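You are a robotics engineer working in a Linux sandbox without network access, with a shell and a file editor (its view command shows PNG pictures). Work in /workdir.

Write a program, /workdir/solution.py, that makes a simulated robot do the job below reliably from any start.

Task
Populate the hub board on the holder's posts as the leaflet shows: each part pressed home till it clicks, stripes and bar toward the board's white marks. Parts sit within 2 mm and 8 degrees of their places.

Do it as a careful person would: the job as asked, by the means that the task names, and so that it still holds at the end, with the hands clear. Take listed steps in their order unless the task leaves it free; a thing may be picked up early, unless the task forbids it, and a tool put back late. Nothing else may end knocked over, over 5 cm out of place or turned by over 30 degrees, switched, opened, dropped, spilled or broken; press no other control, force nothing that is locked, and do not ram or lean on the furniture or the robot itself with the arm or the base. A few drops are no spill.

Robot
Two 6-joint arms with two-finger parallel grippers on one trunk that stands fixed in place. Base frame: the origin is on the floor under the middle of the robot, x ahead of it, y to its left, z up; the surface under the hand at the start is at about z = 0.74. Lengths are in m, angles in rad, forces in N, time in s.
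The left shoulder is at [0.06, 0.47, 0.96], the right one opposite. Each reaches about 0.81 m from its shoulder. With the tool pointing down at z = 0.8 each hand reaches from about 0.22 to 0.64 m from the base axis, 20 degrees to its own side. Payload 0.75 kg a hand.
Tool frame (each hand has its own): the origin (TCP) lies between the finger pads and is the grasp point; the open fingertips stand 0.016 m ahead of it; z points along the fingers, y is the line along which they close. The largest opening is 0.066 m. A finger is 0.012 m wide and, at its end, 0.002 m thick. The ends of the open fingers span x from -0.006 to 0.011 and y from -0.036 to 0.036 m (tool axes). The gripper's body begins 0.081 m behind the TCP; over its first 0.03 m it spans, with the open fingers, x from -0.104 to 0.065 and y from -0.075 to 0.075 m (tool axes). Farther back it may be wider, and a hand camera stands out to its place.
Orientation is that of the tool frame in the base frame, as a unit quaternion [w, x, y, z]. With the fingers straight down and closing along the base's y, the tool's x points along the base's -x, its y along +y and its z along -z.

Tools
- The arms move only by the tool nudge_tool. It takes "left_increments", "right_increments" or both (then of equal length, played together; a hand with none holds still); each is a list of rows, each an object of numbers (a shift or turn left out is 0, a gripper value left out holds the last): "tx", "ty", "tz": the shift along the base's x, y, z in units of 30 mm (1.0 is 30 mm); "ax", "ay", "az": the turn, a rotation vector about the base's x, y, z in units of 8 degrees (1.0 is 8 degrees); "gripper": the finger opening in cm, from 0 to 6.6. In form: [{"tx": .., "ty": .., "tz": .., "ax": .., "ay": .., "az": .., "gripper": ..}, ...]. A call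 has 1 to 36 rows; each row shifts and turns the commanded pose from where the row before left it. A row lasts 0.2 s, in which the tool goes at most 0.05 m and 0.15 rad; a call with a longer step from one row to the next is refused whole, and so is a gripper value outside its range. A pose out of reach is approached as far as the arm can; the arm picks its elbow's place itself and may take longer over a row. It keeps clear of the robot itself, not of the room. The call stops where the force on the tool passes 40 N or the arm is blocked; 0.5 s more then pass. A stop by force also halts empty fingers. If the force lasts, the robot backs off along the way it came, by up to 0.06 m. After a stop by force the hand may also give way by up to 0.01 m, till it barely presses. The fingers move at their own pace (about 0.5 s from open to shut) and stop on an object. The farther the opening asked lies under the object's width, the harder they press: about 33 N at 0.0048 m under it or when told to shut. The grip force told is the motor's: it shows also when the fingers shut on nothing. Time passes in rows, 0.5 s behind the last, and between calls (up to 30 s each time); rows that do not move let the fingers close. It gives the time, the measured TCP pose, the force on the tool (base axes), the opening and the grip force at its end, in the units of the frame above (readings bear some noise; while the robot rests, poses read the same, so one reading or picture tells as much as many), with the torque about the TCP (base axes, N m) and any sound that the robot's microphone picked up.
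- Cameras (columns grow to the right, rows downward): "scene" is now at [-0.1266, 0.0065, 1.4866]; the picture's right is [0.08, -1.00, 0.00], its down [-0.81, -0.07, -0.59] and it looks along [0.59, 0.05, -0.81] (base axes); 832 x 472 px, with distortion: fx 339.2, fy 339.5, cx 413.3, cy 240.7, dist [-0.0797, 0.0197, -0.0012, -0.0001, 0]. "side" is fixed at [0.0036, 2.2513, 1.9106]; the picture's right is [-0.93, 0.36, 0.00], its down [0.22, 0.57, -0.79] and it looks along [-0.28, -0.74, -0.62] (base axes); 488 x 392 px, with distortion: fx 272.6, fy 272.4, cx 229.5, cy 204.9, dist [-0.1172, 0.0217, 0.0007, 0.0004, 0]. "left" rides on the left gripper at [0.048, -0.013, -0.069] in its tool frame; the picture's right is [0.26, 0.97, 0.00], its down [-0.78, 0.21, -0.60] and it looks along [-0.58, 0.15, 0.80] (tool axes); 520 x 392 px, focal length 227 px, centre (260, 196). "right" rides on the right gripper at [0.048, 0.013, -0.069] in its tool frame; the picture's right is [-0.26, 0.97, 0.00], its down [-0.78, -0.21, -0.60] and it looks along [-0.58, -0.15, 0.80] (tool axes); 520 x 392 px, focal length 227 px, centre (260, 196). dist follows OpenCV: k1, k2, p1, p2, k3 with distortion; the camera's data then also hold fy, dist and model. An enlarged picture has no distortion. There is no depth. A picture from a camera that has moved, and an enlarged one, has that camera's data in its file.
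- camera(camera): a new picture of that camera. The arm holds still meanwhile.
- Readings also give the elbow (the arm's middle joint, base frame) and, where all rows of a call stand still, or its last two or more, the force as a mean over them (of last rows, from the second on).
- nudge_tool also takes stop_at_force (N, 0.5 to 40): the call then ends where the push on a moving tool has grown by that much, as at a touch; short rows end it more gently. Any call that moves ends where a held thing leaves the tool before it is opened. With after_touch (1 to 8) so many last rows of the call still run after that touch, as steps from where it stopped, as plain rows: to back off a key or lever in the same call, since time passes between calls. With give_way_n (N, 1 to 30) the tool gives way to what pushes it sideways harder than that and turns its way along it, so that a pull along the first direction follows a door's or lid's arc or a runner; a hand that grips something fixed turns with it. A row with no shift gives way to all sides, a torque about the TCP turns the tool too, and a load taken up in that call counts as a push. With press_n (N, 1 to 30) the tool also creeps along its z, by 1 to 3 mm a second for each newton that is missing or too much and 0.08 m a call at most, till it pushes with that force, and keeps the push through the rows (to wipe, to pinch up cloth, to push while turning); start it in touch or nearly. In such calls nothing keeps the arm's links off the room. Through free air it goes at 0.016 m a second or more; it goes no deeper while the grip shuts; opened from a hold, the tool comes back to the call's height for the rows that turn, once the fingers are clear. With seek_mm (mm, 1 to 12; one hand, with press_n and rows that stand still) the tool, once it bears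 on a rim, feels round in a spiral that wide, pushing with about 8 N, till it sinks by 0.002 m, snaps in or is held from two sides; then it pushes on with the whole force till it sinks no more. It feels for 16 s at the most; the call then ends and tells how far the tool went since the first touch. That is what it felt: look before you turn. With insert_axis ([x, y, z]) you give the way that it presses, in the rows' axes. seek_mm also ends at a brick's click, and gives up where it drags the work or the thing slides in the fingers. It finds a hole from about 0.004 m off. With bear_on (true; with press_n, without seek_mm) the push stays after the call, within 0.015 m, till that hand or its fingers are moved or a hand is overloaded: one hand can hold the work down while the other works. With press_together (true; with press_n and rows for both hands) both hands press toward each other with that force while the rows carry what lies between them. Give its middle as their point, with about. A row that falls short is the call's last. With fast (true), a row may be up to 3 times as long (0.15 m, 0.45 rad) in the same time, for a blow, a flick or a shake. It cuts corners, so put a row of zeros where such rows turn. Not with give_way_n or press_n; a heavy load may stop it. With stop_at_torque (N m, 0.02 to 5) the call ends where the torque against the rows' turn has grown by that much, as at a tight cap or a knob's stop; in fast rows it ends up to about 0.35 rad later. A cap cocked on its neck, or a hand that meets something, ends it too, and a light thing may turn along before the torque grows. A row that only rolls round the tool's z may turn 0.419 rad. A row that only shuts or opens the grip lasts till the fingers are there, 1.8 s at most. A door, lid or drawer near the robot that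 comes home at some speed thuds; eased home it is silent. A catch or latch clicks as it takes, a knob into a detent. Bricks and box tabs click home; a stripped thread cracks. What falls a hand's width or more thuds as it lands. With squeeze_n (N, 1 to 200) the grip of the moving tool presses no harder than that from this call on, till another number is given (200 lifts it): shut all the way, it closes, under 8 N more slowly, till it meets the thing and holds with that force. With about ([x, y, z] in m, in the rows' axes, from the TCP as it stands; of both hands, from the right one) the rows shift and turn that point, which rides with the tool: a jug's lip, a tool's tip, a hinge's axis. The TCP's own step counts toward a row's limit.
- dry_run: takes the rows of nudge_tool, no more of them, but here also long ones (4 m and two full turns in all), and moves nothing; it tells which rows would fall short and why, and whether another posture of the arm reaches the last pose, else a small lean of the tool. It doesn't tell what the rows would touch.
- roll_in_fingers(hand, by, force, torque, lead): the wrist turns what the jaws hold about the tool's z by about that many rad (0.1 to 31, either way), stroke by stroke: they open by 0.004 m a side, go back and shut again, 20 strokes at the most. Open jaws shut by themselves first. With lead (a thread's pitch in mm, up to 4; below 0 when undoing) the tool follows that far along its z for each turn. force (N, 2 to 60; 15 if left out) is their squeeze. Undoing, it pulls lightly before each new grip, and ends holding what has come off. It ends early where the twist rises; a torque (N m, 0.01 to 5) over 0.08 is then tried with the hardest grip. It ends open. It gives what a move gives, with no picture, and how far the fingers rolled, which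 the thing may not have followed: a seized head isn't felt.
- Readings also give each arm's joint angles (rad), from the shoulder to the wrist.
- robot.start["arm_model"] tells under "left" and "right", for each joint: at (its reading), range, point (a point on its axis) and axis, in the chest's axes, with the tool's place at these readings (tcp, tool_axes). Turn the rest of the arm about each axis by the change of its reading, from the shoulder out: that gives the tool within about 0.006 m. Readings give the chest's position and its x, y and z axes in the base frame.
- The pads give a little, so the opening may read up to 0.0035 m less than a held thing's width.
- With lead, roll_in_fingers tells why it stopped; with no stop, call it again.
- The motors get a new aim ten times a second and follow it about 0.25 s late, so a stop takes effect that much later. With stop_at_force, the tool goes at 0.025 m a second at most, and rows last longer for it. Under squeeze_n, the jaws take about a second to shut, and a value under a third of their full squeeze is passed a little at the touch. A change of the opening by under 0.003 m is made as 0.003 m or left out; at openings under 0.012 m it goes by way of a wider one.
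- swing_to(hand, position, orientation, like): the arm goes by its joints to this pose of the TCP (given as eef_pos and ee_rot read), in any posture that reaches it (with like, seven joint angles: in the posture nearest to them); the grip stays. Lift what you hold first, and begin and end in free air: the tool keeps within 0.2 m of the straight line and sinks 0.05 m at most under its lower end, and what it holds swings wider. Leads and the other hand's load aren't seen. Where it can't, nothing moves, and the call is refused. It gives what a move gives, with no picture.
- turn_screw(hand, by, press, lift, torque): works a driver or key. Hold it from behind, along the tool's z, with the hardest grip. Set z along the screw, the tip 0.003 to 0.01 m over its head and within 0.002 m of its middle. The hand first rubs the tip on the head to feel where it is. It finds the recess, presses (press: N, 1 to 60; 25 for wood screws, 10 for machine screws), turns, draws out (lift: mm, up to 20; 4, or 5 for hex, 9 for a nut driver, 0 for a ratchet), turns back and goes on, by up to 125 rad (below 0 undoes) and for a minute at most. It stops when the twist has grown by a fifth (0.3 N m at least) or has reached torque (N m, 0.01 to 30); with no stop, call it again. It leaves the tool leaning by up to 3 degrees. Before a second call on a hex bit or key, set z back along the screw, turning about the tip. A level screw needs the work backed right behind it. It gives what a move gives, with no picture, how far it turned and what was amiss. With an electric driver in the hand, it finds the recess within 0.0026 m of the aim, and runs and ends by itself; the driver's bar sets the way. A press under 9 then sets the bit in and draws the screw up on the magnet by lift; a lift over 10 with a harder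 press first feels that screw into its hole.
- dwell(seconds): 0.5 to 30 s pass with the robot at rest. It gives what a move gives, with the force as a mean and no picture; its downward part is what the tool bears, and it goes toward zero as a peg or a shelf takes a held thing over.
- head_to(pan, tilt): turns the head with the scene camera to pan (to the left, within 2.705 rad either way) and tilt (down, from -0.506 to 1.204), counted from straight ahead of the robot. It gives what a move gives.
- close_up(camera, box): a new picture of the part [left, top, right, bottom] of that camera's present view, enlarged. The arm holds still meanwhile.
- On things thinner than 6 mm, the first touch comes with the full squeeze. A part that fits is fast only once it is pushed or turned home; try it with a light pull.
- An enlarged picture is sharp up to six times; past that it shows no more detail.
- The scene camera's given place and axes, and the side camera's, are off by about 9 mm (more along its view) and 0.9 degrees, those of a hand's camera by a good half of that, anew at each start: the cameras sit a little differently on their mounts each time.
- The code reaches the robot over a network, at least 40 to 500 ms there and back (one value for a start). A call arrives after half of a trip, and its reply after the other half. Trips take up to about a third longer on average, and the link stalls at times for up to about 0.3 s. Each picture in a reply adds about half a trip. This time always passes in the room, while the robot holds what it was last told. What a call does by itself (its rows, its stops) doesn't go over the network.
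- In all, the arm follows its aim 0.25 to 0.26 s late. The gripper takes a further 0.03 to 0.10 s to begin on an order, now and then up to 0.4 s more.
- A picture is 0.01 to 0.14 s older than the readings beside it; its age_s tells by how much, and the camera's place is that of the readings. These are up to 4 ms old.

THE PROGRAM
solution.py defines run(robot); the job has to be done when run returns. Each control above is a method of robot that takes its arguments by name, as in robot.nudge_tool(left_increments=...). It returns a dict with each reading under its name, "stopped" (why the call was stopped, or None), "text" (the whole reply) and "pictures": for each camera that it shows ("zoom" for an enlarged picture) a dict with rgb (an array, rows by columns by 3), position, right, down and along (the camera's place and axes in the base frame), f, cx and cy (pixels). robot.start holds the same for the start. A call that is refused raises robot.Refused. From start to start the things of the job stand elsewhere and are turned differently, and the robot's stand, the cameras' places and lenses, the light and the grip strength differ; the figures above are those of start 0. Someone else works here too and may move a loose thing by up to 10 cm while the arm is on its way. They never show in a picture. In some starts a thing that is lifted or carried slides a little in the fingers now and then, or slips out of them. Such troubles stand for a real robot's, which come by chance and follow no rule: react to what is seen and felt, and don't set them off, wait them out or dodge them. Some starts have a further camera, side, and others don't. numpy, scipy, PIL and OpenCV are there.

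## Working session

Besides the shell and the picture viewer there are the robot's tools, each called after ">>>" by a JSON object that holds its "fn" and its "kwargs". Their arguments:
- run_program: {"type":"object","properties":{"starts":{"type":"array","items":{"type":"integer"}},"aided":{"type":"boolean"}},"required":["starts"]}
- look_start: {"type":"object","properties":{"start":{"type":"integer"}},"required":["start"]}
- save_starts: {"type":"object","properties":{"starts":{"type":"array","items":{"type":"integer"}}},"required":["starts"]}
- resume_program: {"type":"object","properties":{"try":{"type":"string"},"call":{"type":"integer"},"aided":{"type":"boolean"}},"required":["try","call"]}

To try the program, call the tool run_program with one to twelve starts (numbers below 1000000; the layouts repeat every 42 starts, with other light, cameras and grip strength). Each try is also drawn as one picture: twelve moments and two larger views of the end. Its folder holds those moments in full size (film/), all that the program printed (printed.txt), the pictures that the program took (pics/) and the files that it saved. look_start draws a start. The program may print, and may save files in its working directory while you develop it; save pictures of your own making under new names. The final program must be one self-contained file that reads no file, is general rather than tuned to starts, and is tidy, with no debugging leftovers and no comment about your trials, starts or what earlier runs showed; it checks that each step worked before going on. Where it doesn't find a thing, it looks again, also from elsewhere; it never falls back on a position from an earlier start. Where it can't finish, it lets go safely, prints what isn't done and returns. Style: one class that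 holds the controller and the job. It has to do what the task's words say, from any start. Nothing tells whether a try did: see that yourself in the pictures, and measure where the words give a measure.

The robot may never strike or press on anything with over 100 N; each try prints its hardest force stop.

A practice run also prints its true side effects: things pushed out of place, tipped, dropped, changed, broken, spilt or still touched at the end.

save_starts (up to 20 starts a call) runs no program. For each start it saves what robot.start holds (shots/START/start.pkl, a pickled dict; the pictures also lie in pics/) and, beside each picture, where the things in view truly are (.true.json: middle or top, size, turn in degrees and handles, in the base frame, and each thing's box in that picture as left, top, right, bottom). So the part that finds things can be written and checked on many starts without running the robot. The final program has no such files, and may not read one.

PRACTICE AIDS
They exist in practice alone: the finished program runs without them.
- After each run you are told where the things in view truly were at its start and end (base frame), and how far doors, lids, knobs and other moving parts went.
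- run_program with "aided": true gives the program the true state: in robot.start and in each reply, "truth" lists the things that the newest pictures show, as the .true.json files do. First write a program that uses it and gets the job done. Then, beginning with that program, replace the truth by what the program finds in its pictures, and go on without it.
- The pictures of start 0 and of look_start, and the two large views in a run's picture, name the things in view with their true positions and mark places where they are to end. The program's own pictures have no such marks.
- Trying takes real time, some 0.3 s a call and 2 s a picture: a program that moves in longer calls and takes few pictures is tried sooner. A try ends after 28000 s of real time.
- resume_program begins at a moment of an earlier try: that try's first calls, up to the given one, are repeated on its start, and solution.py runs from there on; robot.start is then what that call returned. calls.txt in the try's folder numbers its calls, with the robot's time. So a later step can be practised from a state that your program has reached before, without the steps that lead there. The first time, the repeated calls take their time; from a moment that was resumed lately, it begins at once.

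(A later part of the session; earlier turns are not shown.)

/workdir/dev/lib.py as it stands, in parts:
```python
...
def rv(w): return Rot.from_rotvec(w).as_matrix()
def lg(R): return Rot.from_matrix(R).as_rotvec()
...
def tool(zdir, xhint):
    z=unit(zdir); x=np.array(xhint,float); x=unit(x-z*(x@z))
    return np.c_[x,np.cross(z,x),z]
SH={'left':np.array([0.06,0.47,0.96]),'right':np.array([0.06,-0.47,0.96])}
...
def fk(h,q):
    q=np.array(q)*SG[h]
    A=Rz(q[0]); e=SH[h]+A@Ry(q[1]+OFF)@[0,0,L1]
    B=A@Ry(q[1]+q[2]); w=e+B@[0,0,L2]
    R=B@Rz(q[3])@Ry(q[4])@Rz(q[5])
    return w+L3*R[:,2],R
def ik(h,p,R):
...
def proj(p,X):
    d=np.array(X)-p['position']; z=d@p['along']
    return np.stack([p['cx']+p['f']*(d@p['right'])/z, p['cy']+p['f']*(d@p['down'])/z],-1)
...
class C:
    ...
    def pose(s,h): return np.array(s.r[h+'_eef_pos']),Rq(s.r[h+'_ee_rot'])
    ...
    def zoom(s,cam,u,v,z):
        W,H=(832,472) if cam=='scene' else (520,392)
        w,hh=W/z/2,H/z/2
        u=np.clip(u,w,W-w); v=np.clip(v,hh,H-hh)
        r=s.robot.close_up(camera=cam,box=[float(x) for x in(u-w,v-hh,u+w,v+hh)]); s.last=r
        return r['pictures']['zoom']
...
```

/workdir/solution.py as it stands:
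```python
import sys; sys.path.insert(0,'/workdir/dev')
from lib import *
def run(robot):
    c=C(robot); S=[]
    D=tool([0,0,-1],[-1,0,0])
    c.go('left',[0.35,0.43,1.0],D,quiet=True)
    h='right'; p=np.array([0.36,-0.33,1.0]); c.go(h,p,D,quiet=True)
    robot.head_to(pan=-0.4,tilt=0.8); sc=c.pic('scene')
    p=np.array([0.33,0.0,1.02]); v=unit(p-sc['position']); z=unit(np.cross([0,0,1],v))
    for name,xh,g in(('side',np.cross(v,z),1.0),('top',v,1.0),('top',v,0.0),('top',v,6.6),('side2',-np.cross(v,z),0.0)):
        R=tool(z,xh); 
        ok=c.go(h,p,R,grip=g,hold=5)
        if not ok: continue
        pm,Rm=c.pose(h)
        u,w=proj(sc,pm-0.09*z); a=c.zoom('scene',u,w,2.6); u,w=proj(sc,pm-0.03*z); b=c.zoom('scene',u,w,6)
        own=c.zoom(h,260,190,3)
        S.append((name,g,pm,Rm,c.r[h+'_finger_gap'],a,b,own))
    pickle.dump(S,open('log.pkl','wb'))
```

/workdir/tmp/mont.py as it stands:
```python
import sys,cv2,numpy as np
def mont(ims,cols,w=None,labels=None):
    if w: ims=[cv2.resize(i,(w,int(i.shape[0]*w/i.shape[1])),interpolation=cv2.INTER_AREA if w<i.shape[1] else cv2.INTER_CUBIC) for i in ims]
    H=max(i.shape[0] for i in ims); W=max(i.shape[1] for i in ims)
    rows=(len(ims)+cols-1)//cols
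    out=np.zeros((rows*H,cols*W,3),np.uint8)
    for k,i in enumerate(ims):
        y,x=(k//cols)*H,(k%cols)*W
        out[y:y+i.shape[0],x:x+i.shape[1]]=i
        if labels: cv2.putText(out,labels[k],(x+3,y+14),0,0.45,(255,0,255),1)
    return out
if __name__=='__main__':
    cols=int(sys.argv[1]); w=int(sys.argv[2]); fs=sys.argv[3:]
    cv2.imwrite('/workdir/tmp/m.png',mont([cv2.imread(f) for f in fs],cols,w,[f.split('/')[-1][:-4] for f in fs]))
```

```bash
cd /workdir; python3 tmp/mont.py 5 390 $(ls runs/007_start0/pics/*zoom.png | tail -n +8 | head -25)
```

```text
(no output)
```

View /workdir/tmp/m.png

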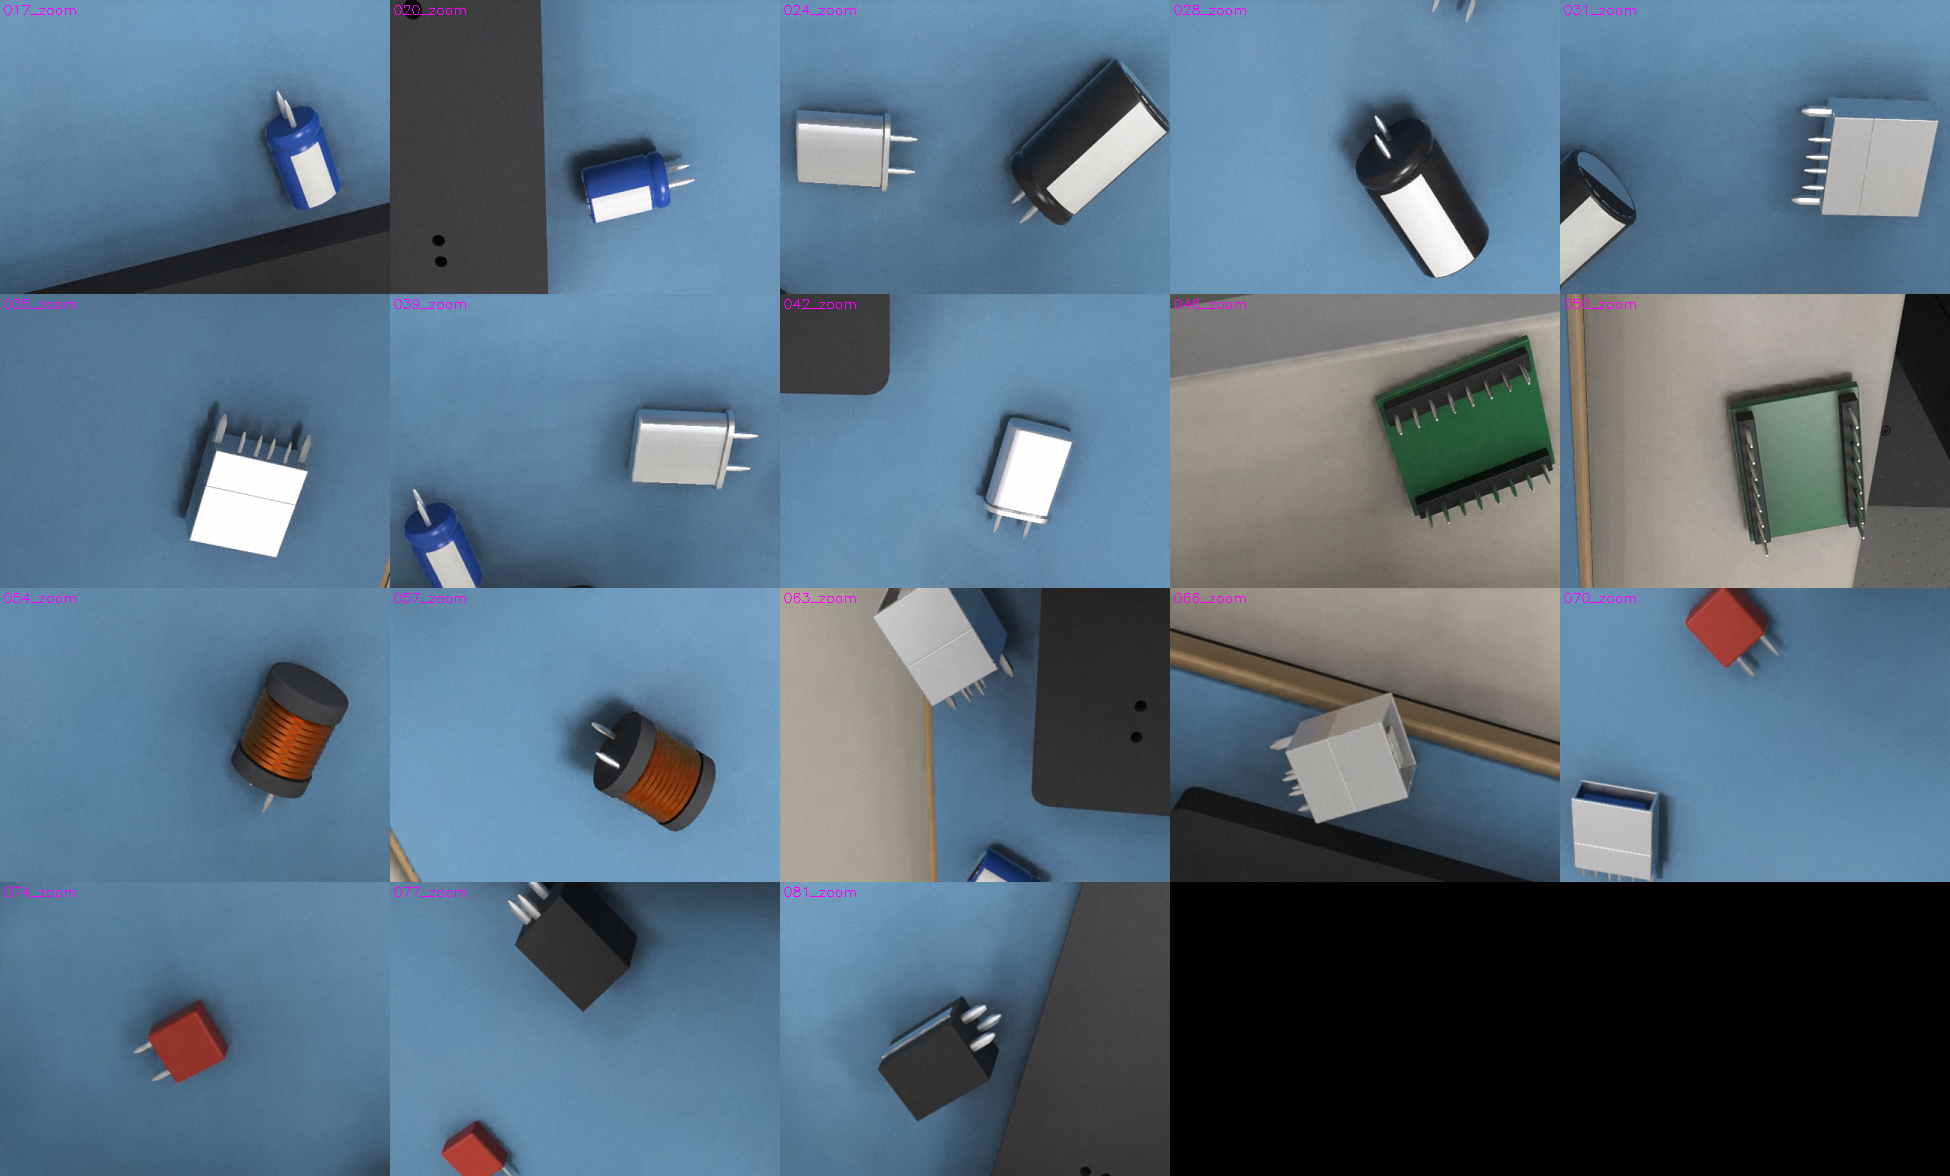

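```bash
cd /workdir; python3 tmp/mont.py 3 640 $(ls runs/007_start0/pics/*zoom.png | head -7); sed -i "s/('top',v,1.0),('top',v,0.0),('top',v,6.6)/('top',-v,1.0),('top',-v,0.0),('top',-v,6.6)/" solution.py
```

```text
(no output)
```

View /workdir/tmp/m.png

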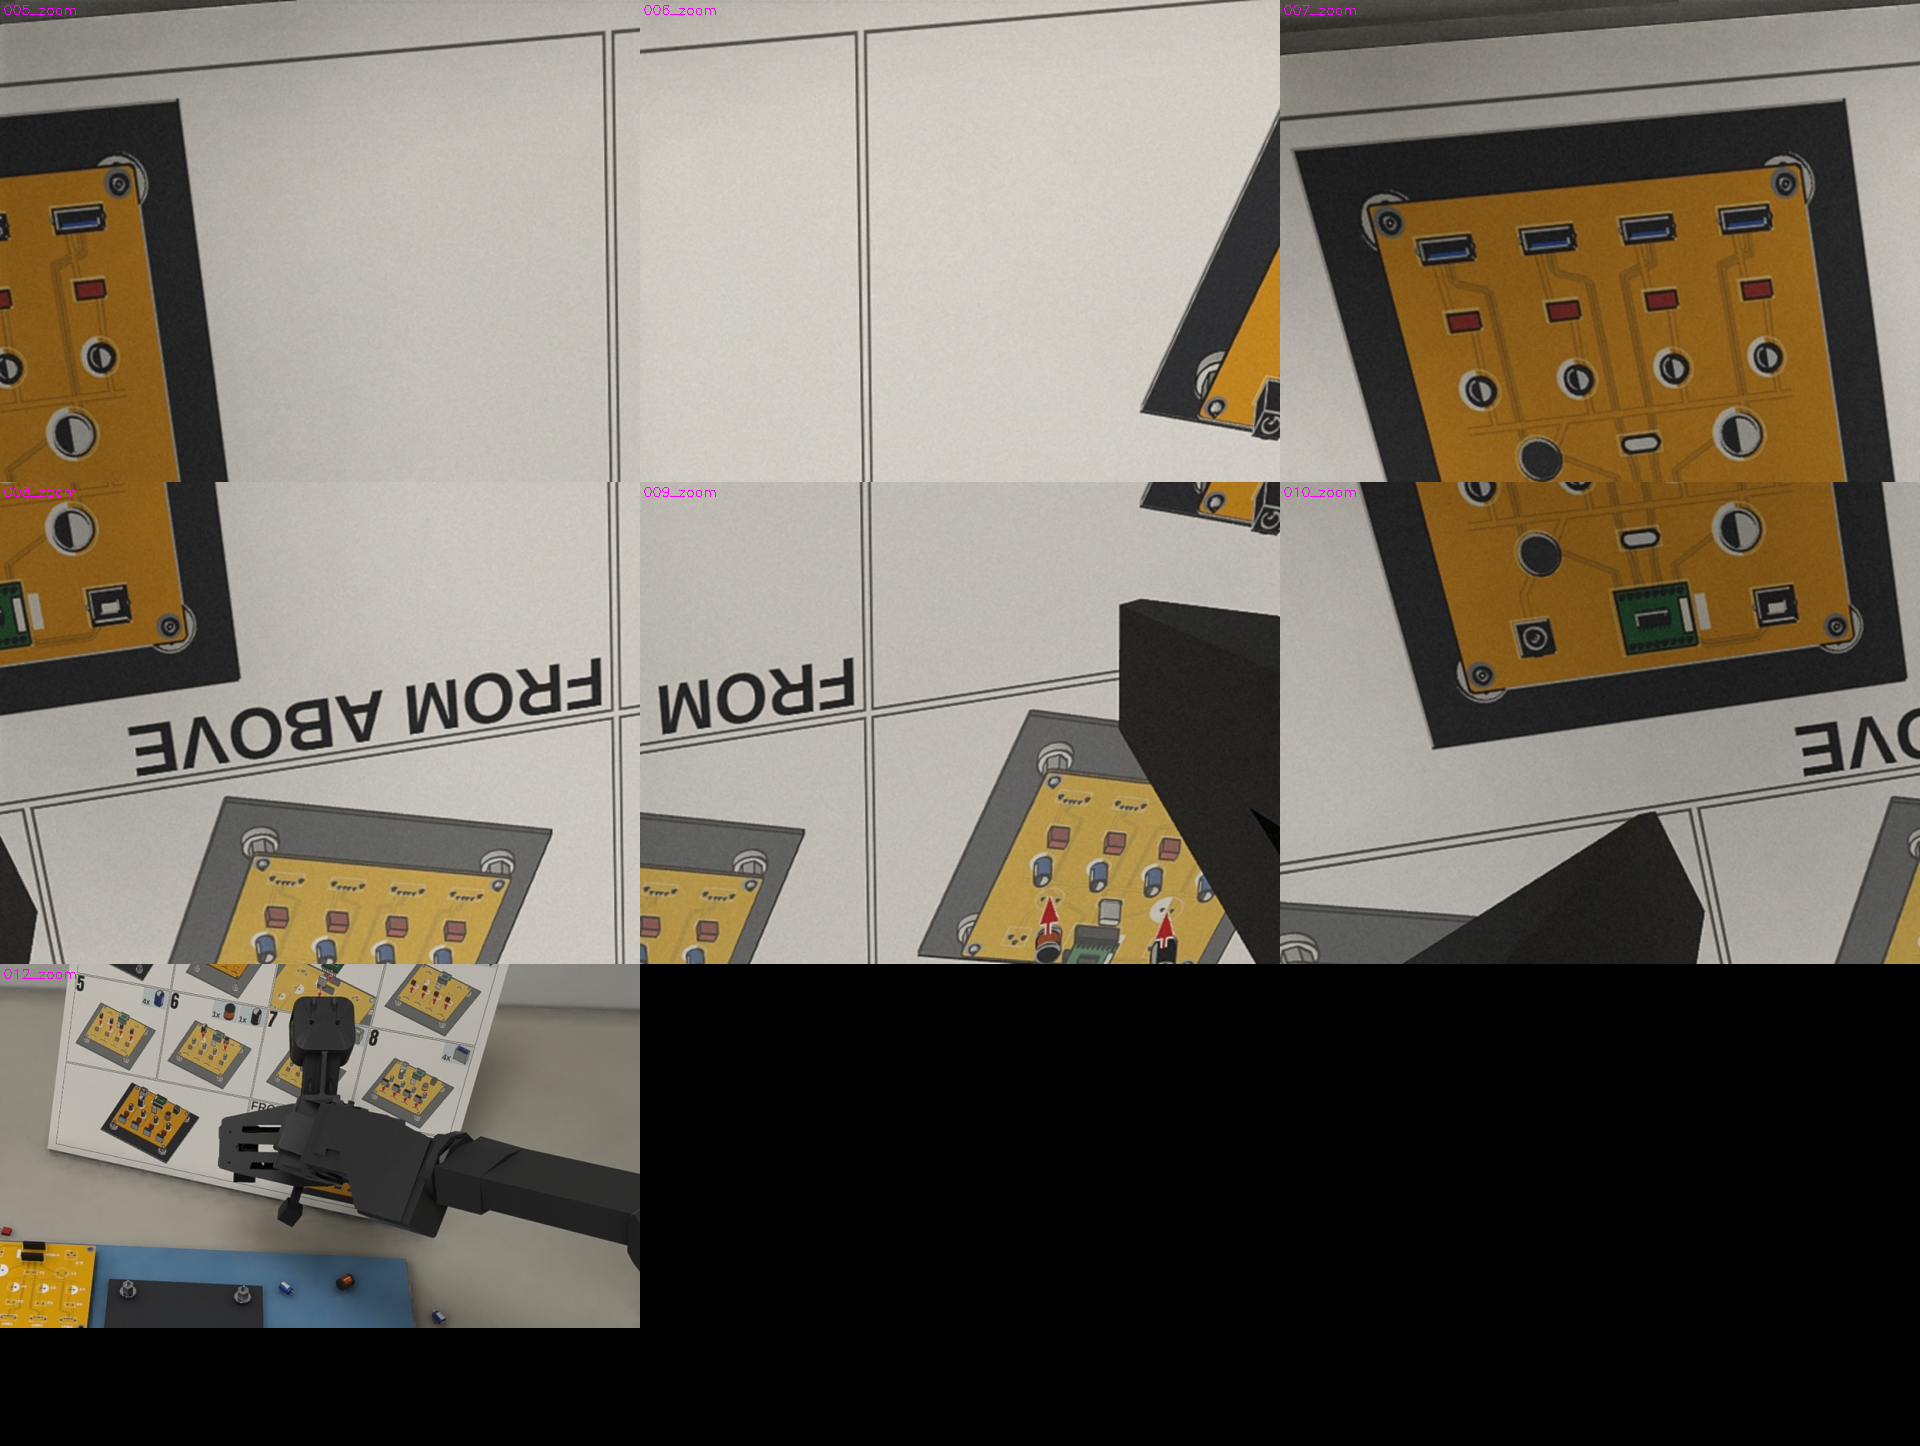

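>>> {"fn": "run_program", "kwargs": {"starts": [0]}}

```text
start 0: the program ran to its end; ended at 32 s after 24 calls; force stops 0; side effects: none; picture: runs/012_start0/film.png
truly, at the start (base frame, m): large hub board middle [0.516, 0.145, 0.769], turned -90.0 degrees; upright usb socket middle [0.322, 0.211, 0.753], turned -118.0 degrees; small capacitor middle [0.329, -0.122, 0.754], turned 101.0 degrees; square usb socket middle [0.297, 0.115, 0.755], turned -147.0 degrees; box fuse middle [0.344, 0.031, 0.752], turned -138.0 degrees; small capacitor middle [0.536, -0.104, 0.754], turned -45.0 degrees; large capacitor middle [0.326, -0.052, 0.756], turned 38.0 degrees; upright usb socket middle [0.32, -0.006, 0.753], turned 173.0 degrees; tall crystal middle [0.322, -0.084, 0.752], turned -12.0 degrees; small capacitor middle [0.308, 0.068, 0.754], turned 59.0 degrees; upright usb socket middle [0.477, -0.134, 0.753], turned -34.0 degrees; power jack middle [0.358, 0.077, 0.755], turned 143.0 degrees; chip module middle [0.259, -0.167, 0.746], turned 103.0 degrees; small capacitor middle [0.52, -0.248, 0.744], turned -148.0 degrees; box fuse middle [0.441, 0.141, 0.752], turned -164.0 degrees; choke coil middle [0.549, -0.161, 0.756], turned 37.0 degrees
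truly, at the end (base frame, m): large hub board middle [0.516, 0.145, 0.769], turned -90.0 degrees; upright usb socket middle [0.322, 0.211, 0.753], turned -118.0 degrees; square usb socket middle [0.297, 0.115, 0.755], turned -147.0 degrees; small capacitor middle [0.536, -0.104, 0.754], turned -45.0 degrees; large capacitor middle [0.326, -0.052, 0.756], turned 38.0 degrees; upright usb socket middle [0.32, -0.006, 0.753], turned 173.0 degrees; tall crystal middle [0.322, -0.084, 0.752], turned -12.0 degrees; upright usb socket middle [0.477, -0.134, 0.753], turned -34.0 degrees; power jack middle [0.358, 0.077, 0.755], turned 143.0 degrees; chip module middle [0.259, -0.167, 0.746], turned 103.0 degrees; box fuse middle [0.441, 0.141, 0.752], turned -164.0 degrees; choke coil middle [0.549, -0.161, 0.756], turned 37.0 degrees; upright usb socket middle [0.286, -0.234, 0.747], turned -9.0 degrees; hub kit board middle [0.441, -0.005, 0.752], turned -90.0 degrees; board holder middle [0.471, -0.005, 0.761], turned -90.0 degrees; yellow towel middle [0.661, 0.381, 0.762], its own corners [[0.713, 0.492, 0.747], [0.617, 0.48, 0.741], [0.6, 0.423, 0.749], [0.739, 0.289, 0.741]], 20% lying open
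right t 13.4 p [ 0.3298 -0.0004  1.026 ] err mm [-0.2 -0.4  6. ] deg [-1.7 -0.4  0.3] F [1.5, -0.3, 3.9] gap 0.01 0.1  
right t 18.7 p [ 0.3311 -0.0006  1.025 ] err mm [ 1.1 -0.6  5. ] deg [-0.4  0.3 -1.5] F [0.0, 1.4, 4.4] gap 0.01 0.1  
right t 22.0 p [ 0.3308 -0.0007  1.0242] err mm [ 0.8 -0.7  4.2] deg [-0.5  0.4 -1.5] F [-0.6, 0.0, 2.1] gap 0.0 25.5  
right t 25.4 p [ 0.3307 -0.0007  1.0234] err mm [ 0.7 -0.7  3.4] deg [-0.6  0.3 -1.4] F [-0.7, -2.7, 1.9] gap 0.0659 0.0  
right t 30.7 p [ 0.3275 -0.0004  1.0206] err mm [-2.5 -0.4  0.6] deg [0.1 1.1 0.2] F [-4.9, -3.3, 1.5] gap 0.0 26.2
```

```bash
cd /workdir; cat > tmp/g.py <<'E'
import sys; sys.path.insert(0,'dev'); sys.path.insert(0,'tmp')
from lib import *
from mont import mont
S=pickle.load(open('runs/012_start0/log.pkl','rb'))
ims=[]
for name,g,pm,Rm,gap,a,b,own in S:
    ims+= [a['rgb'][:,:,::-1].copy(),b['rgb'][:,:,::-1].copy()]
    print(name,g,b['f'],np.linalg.norm(pm-b['position']))
cv2.imwrite('tmp/m.png',mont([cv2.convertScaleAbs(i,alpha=1.6) for i in ims[:8]],2,832))
E
python3 tmp/g.py
```

```text
side 1.0 1984.0 0.656521774200978
top 1.0 1984.0 0.6581309368203261
top 0.0 1985.2 0.6584945026346081
top 6.6 1985.2 0.6590022609976387
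side2 0.0 1986.5 0.6588415666911127
```

View /workdir/tmp/m.png

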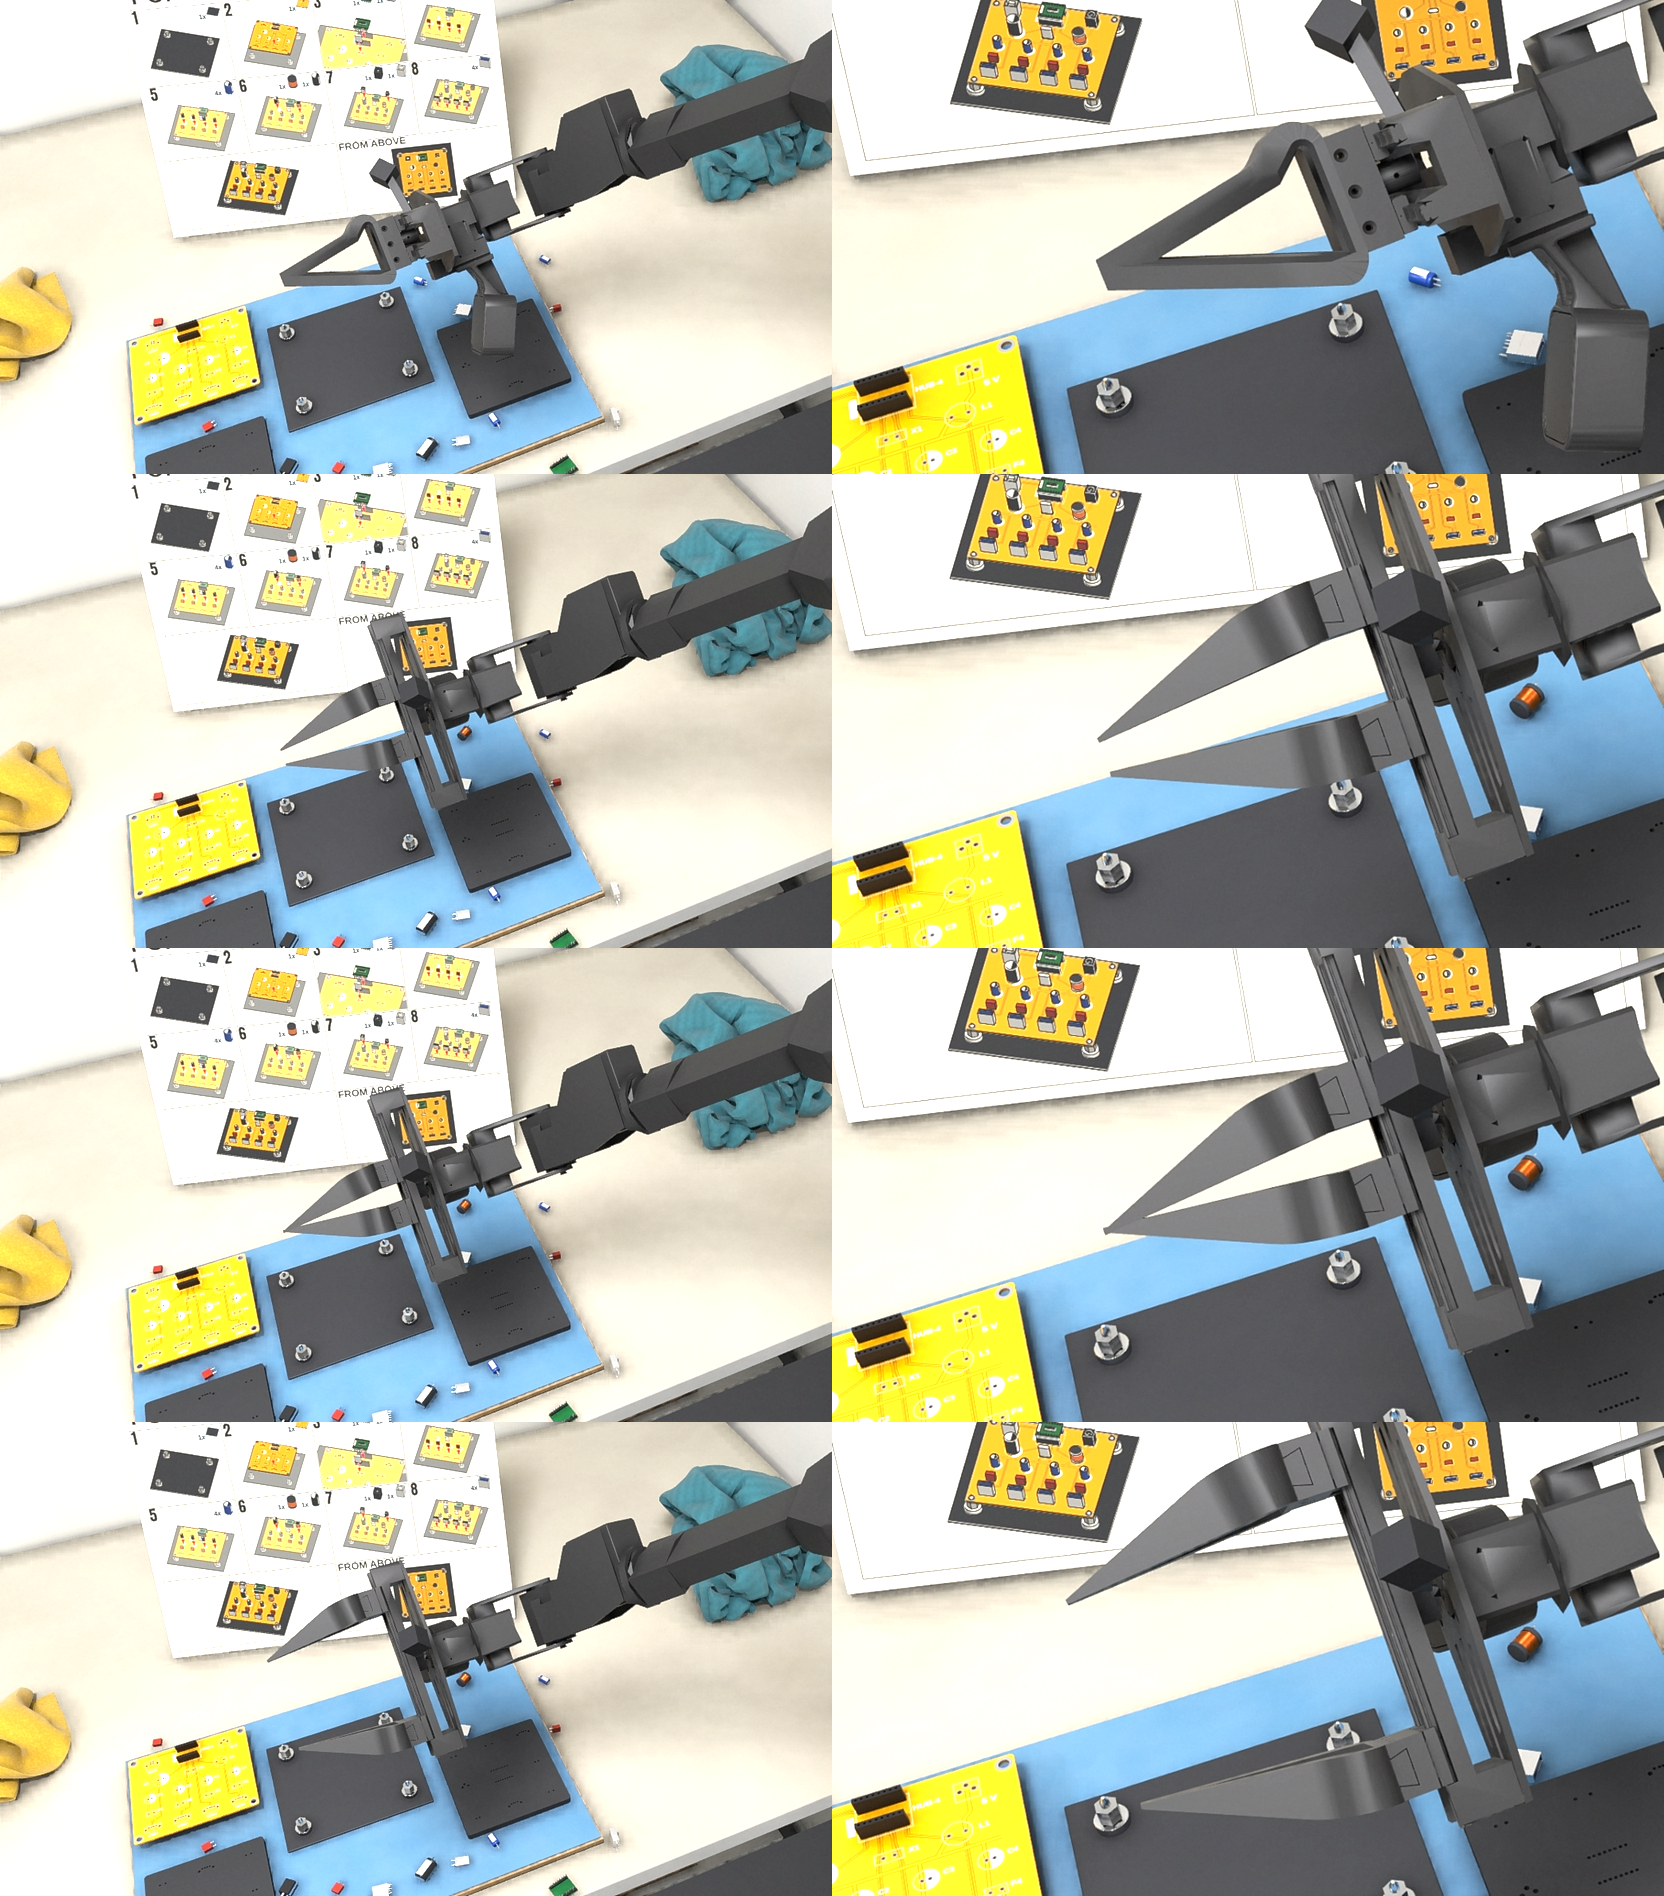

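```bash
cd /workdir; cat > tmp/g2.py <<'E'
import sys; sys.path.insert(0,'dev'); sys.path.insert(0,'tmp')
from lib import *
from mont import mont
import collections
K=collections.Counter()
for st in range(42):
    T=json.load(open(f'shots/{st}/pics/000_scene.true.json'))['things']
    b=[t for t in T if t['name']=='large hub board']
    if not b:
        for c in('left','right','side'):
            try: b+=[t for t in json.load(open(f'shots/{st}/pics/000_{c}.true.json'))['things'] if t['name']=='large hub board']
            except: pass
    if b: c=b[0]['centre']; K[(round(c[0]-.075,3),round(c[1]-.15,3))]+=1; print(st,(round(c[0]-.075,3),round(c[1]-.15,3)),b[0]['yaw'],end='; ')
print(); print(sorted(K.items()))
S=pickle.load(open('runs/012_start0/log.pkl','rb'))
ims=[]
for k in (0,1):
    name,g,pm,Rm,gap,a,b,own=S[k]
    s=5; zz,xx=np.meshgrid(np.arange(-200,40,1/s),np.arange(-120,90,1/s))
    X=pm+1e-3*(zz[...,None]*Rm[:,2]+xx[...,None]*Rm[:,0 if k==0 else 1])
    uv=proj(b,X).astype(np.float32)-.5; uv2=proj(a,X).astype(np.float32)-.5
    im=cv2.remap(b['rgb'],uv[...,0],uv[...,1],cv2.INTER_LINEAR); im2=cv2.remap(a['rgb'],uv2[...,0],uv2[...,1],cv2.INTER_LINEAR)
    im=np.where(im.sum(2,keepdims=True)>0,im,im2)[:,:,::-1]; im=cv2.convertScaleAbs(im,alpha=1.5)
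    for z in range(-200,40,10): cv2.line(im,((z+200)*s,0),((z+200)*s,im.shape[0]),(0,0,255) if z%50==0 else (255,160,0),1); cv2.putText(im,str(z),((z+200)*s,12),0,.35,(0,0,200))
    for x in range(-120,90,10): cv2.line(im,(0,(x+120)*s),(im.shape[1],(x+120)*s),(0,0,255) if x%50==0 else (255,160,0),1); cv2.putText(im,str(x),(0,(x+120)*s),0,.35,(0,0,200))
    ims.append(im)
cv2.imwrite('tmp/m.png',mont(ims,2,1000))
E
python3 tmp/g2.py
```

```text
0 (0.441, -0.005) -90.0; 1 (0.441, 0.095) -90.0; 2 (0.441, 0.095) -90.0; 3 (0.441, 0.095) -90.0; 4 (0.441, 0.045) -90.0; 5 (0.441, 0.095) -90.0; 6 (0.441, 0.095) -90.0; 7 (0.441, -0.105) -90.0; 8 (0.441, -0.005) -90.0; 9 (0.441, -0.005) -90.0; 10 (0.491, 0.045) -90.0; 11 (0.491, 0.045) -90.0; 12 (0.441, -0.005) -90.0; 13 (0.441, -0.105) -90.0; 14 (0.441, 0.045) -90.0; 15 (0.441, 0.045) -90.0; 16 (0.441, 0.095) -90.0; 17 (0.441, -0.005) -90.0; 18 (0.491, 0.045) -90.0; 19 (0.441, -0.005) -90.0; 20 (0.491, 0.045) -90.0; 21 (0.391, -0.055) -90.0; 22 (0.441, -0.005) -90.0; 23 (0.441, 0.095) -90.0; 24 (0.491, -0.005) -90.0; 25 (0.491, -0.005) -90.0; 26 (0.441, -0.005) -90.0; 27 (0.491, 0.045) -90.0; 28 (0.441, -0.005) -90.0; 29 (0.441, 0.095) -90.0; 30 (0.441, 0.095) -90.0; 31 (0.491, 0.095) -90.0; 32 (0.491, 0.045) -90.0; 33 (0.491, 0.045) -90.0; 34 (0.491, 0.095) -90.0; 35 (0.441, 0.095) -90.0; 36 (0.441, -0.005) -90.0; 37 (0.441, -0.005) -90.0; 38 (0.441, -0.005) -90.0; 39 (0.441, -0.005) -90.0; 40 (0.441, 0.095) -90.0; 41 (0.441, -0.105) -90.0; 
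[((0.391, -0.055), 1), ((0.441, -0.105), 3), ((0.441, -0.005), 13), ((0.441, 0.045), 3), ((0.441, 0.095), 11), ((0.491, -0.005), 2), ((0.491, 0.045), 7), ((0.491, 0.095), 2)]
```

View /workdir/tmp/m.png

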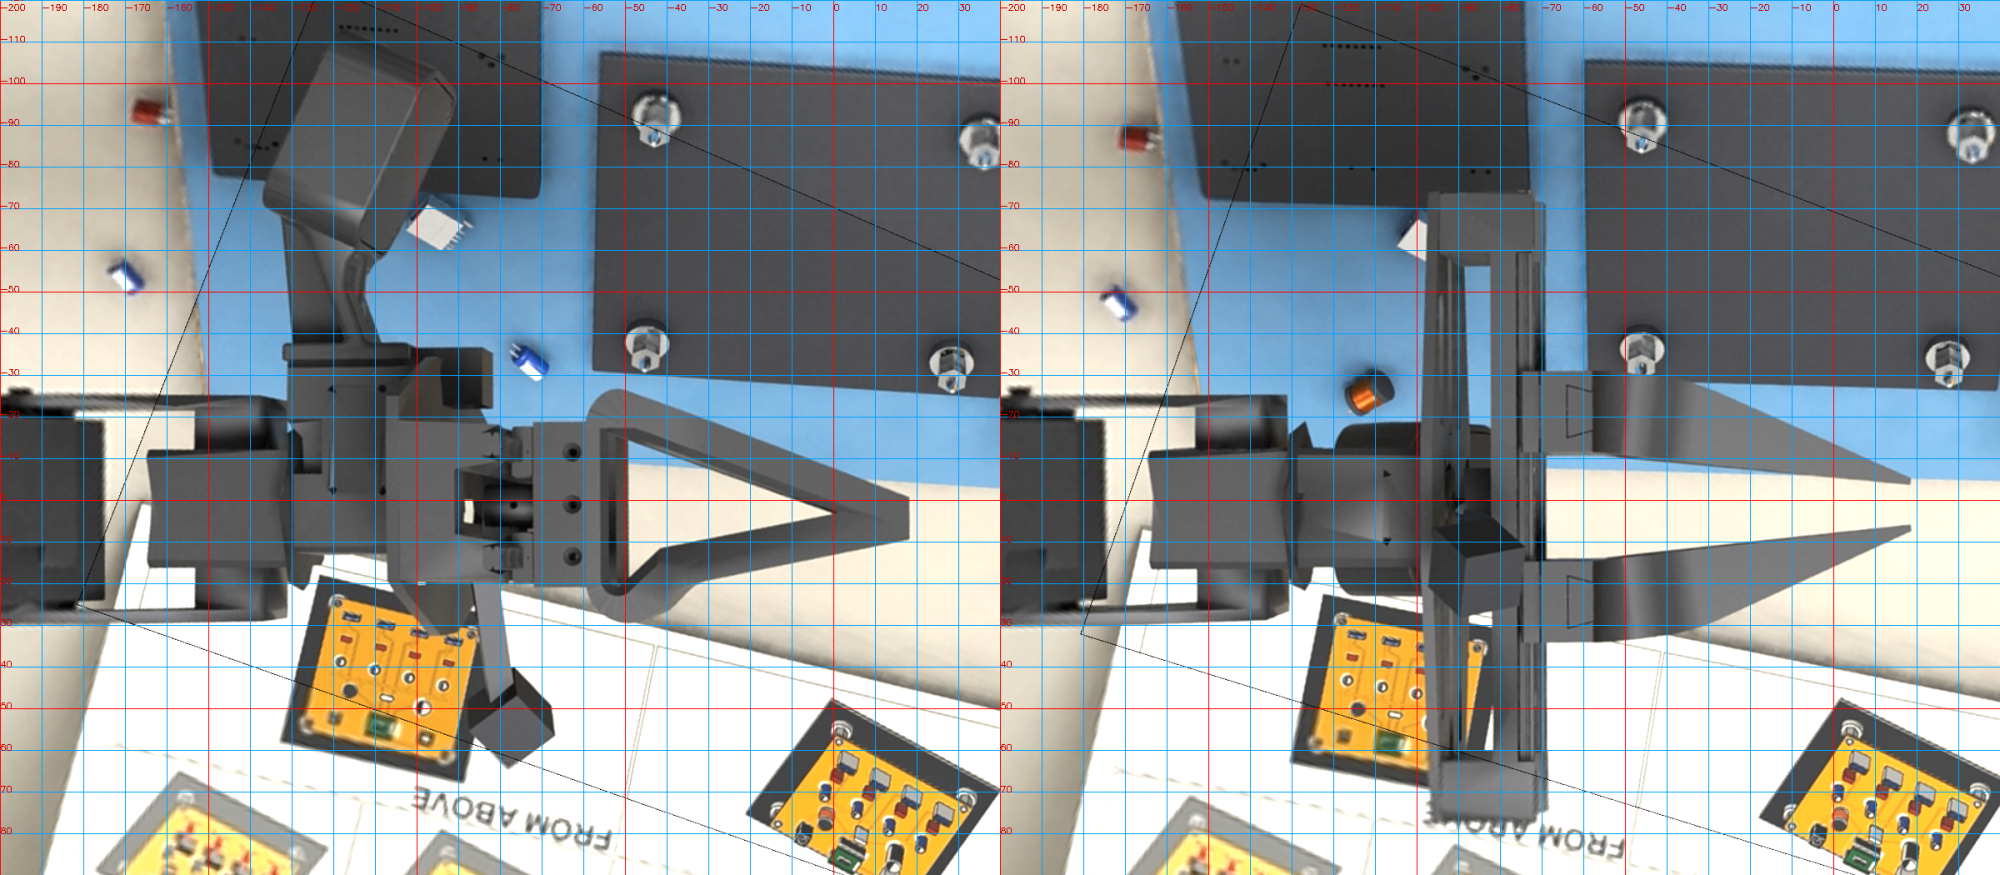

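```bash
cd /workdir
cat > dev/ctl.py <<'E'
from board import *
CAL0={'left':np.array([-11.3,-1.8,-9.5,72.6,-9.6,-4.8,1.8,8,0,0.7,6.5,-9,-4.6,5,11.3,-5.1,3.7,-0.8])*1e-3,
      'right':np.array([-1,0.9,1,6.9,15.2,-28.8,7.5,2.1,-0.3,3.4,-6.8,2.3,-1.2,-0.2,-1,2.8,-1.5,0.6])*1e-3}
def jac(h,q):
    p,R=fk(h,q); J=np.zeros((6,6))
    for j in range(6):
        d=np.zeros(6); d[j]=1e-5; p2,R2=fk(h,q+d); J[:3,j]=(p2-p)/1e-5; J[3:,j]=lg(R2@R.T)/1e-5
    return J
def aim(az,tilt,up):
    "tool whose wrist lies toward azimuth az, tilted; up=+1: hand camera on the upper side"
    az,tilt=np.radians([az,tilt]); d=np.array([np.cos(az),np.sin(az),0])
    z=-d*np.sin(tilt)-np.array([0,0,1.])*np.cos(tilt); x=up*(-d*np.cos(tilt)+np.array([0,0,1.])*np.sin(tilt))
    return np.c_[x,np.cross(z,x),z]
class K(C):
    def __init__(s,robot,cal=CAL0):
        C.__init__(s,robot); s.cal=cal; s.log=[]; s.qc={h:s.qm(h) for h in SH}; s.pics=[]
    def qm(s,h):
        q=ik(h,*s.pose(h)); q0=s.q(h)
        return q if q is not None and np.abs(q-q0).max()<.02 else q0
    def true(s,h,q=None):
        x=s.cal[h]; p,R=fk(h,(s.qm(h) if q is None else q)+x[:6]); B=rv(x[12:15])
        return B@(p-SH[h])+SH[h]+x[15:18],B@R
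    def solve(s,h,p,R):
        x=s.cal[h]; B=rv(x[12:15]); q=ik(h,B.T@(np.array(p)-SH[h]-x[15:18])+SH[h],B.T@R)
        return None if q is None else q-x[:6]
    def mount(s,h):
        x=s.cal[h]; g=1 if h=='left' else -1
        return np.array([0.0478,-0.013*g,-0.0692])+x[9:12],rv(x[6:9])@tool([-0.5767,0.1524*g,0.8026],[0.256*g,0.9667,0])
    def send(s,h,qs,grip=None,hold=2,**kw):
        rows=s.rows(h,[fk(h,q) for q in qs])+[{} for _ in range(hold)]
        if grip is not None: rows[0]['gripper']=grip
        if len(qs): s.qc[h]=np.array(qs[-1])
        for i in range(0,len(rows),36):
            s.r=s.robot.nudge_tool(**{h+'_increments':rows[i:i+36]},**kw)
            if s.r['stopped']: print('STOP',s.r['stopped']); break
        s.log.append((h,s.qc[h].copy(),s.qm(h),np.r_[s.r[h+'_force'],s.r[h+'_ft_torque']],s.r[h+'_finger_gap'],s.r['text']))
    def drive(s,h,q,grip=None,hold=2,step=.03,**kw):
        q0=s.qc[h]
        for n in range(1,200):
            Q=[q0+(q-q0)*t for t in np.arange(n+1)/n]; A=[fk(h,a) for a in Q]
            if all(np.linalg.norm(a[0]-b[0])<=step and np.linalg.norm(lg(a[1]@b[1].T))<0.14 for a,b in zip(A,A[1:])): break
        s.send(h,Q[1:],grip,hold,**kw)
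    def to(s,h,p,R,**kw):
        q=s.solve(h,p,R)
        if q is None: print('UNREACHABLE',p); return False
        s.drive(h,q,**kw); return True
    def shot(s,h,X=None,z=1,px=None,name=''):
        p,R=s.true(h); mp,mR=s.mount(h); tc=p+R@mp; Rc=R@mR
        if z==1: pic=s.pic(h)
        else:
            if px is None: d=(np.array(X)-tc)@Rc; px=d[:2]/d[2]*227.4+[260,196]
            pic=s.zoom(h,px[0],px[1],z)
        pic=dict(pic); Rn=np.c_[pic['right'],pic['down'],pic['along']]
        pr,Rr=s.pose(h); g=1 if h=='left' else -1
        pic.update(nom=Rn,position=tc,right=Rc[:,0],down=Rc[:,1],along=Rc[:,2],tool=(p,R),q=s.qm(h),h=h,name=name,gap=s.r[h+'_finger_gap'],truth=s.last.get('truth'))
        s.pics.append(pic); return pic
    def show(s,h,tag='',want=None):
        p,R=s.true(h); e='' if want is None else f'err {np.round((p-want[0])*1e3,2)} {np.round(np.degrees(lg(R@want[1].T)),1)}'
        print(tag,h,'t',s.r['t'],'p',p,e,'dq',np.round((s.qc[h]-s.qm(h))*1e3).astype(int),'F',s.r[h+'_force'],'gap',s.r[h+'_finger_gap'],s.r[h+'_grip_force'])
    def save(s): pickle.dump((s.log,s.pics),open('log.pkl','wb'))
E
cat > solution.py <<'E'
import sys; sys.path.insert(0,'/workdir/dev')
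from ctl import *
def run(robot):
    c=K(robot); rng=np.random.default_rng(0)
    c.to('right',[0.35,-0.40,1.0],aim(180,0,-1))
    h='left'; c.to(h,[0.36,0.15,0.90],aim(180,45,-1),grip=0.0)
    # random walks of different sizes in free air
    q0=c.qc[h].copy()
    for amp in (.1,.03,.01):
        for i in range(20):
            c.drive(h,q0+rng.uniform(-amp,amp,6),hold=3)
    # slow ramps of all joints
    for sg in (1,-1,1):
        for i in range(25): c.drive(h,c.qc[h]+sg*0.002,hold=2)
    # press on the foam with closed tips
    for az,t,up in((180,48,-1),(90,48,-1),(150,10,-1)):
        R=aim(az,t,up); tip=np.array([0.369-.02,0.145+.02,0.7575]); 
        c.to(h,tip+[0,0,.08]-R@[.003,0,.016],R)
        for z in (20,10,5,0,-5,-10,-15,-20,-25,-30,-35,-30,-20,-10,0,10,20):
            c.to(h,tip+[0,0,z*1e-3]-R@[.003,0,.016],R,step=.004,hold=3); c.show(h,z); c.shot(h,tip,2,name=f'{az} {z}')
            if c.r['stopped']: c.save(); return
        c.to(h,tip+[0,0,.08]-R@[.003,0,.016],R)
    print(c.r['text'])
    c.save()
E
```

```text
(no output)
```

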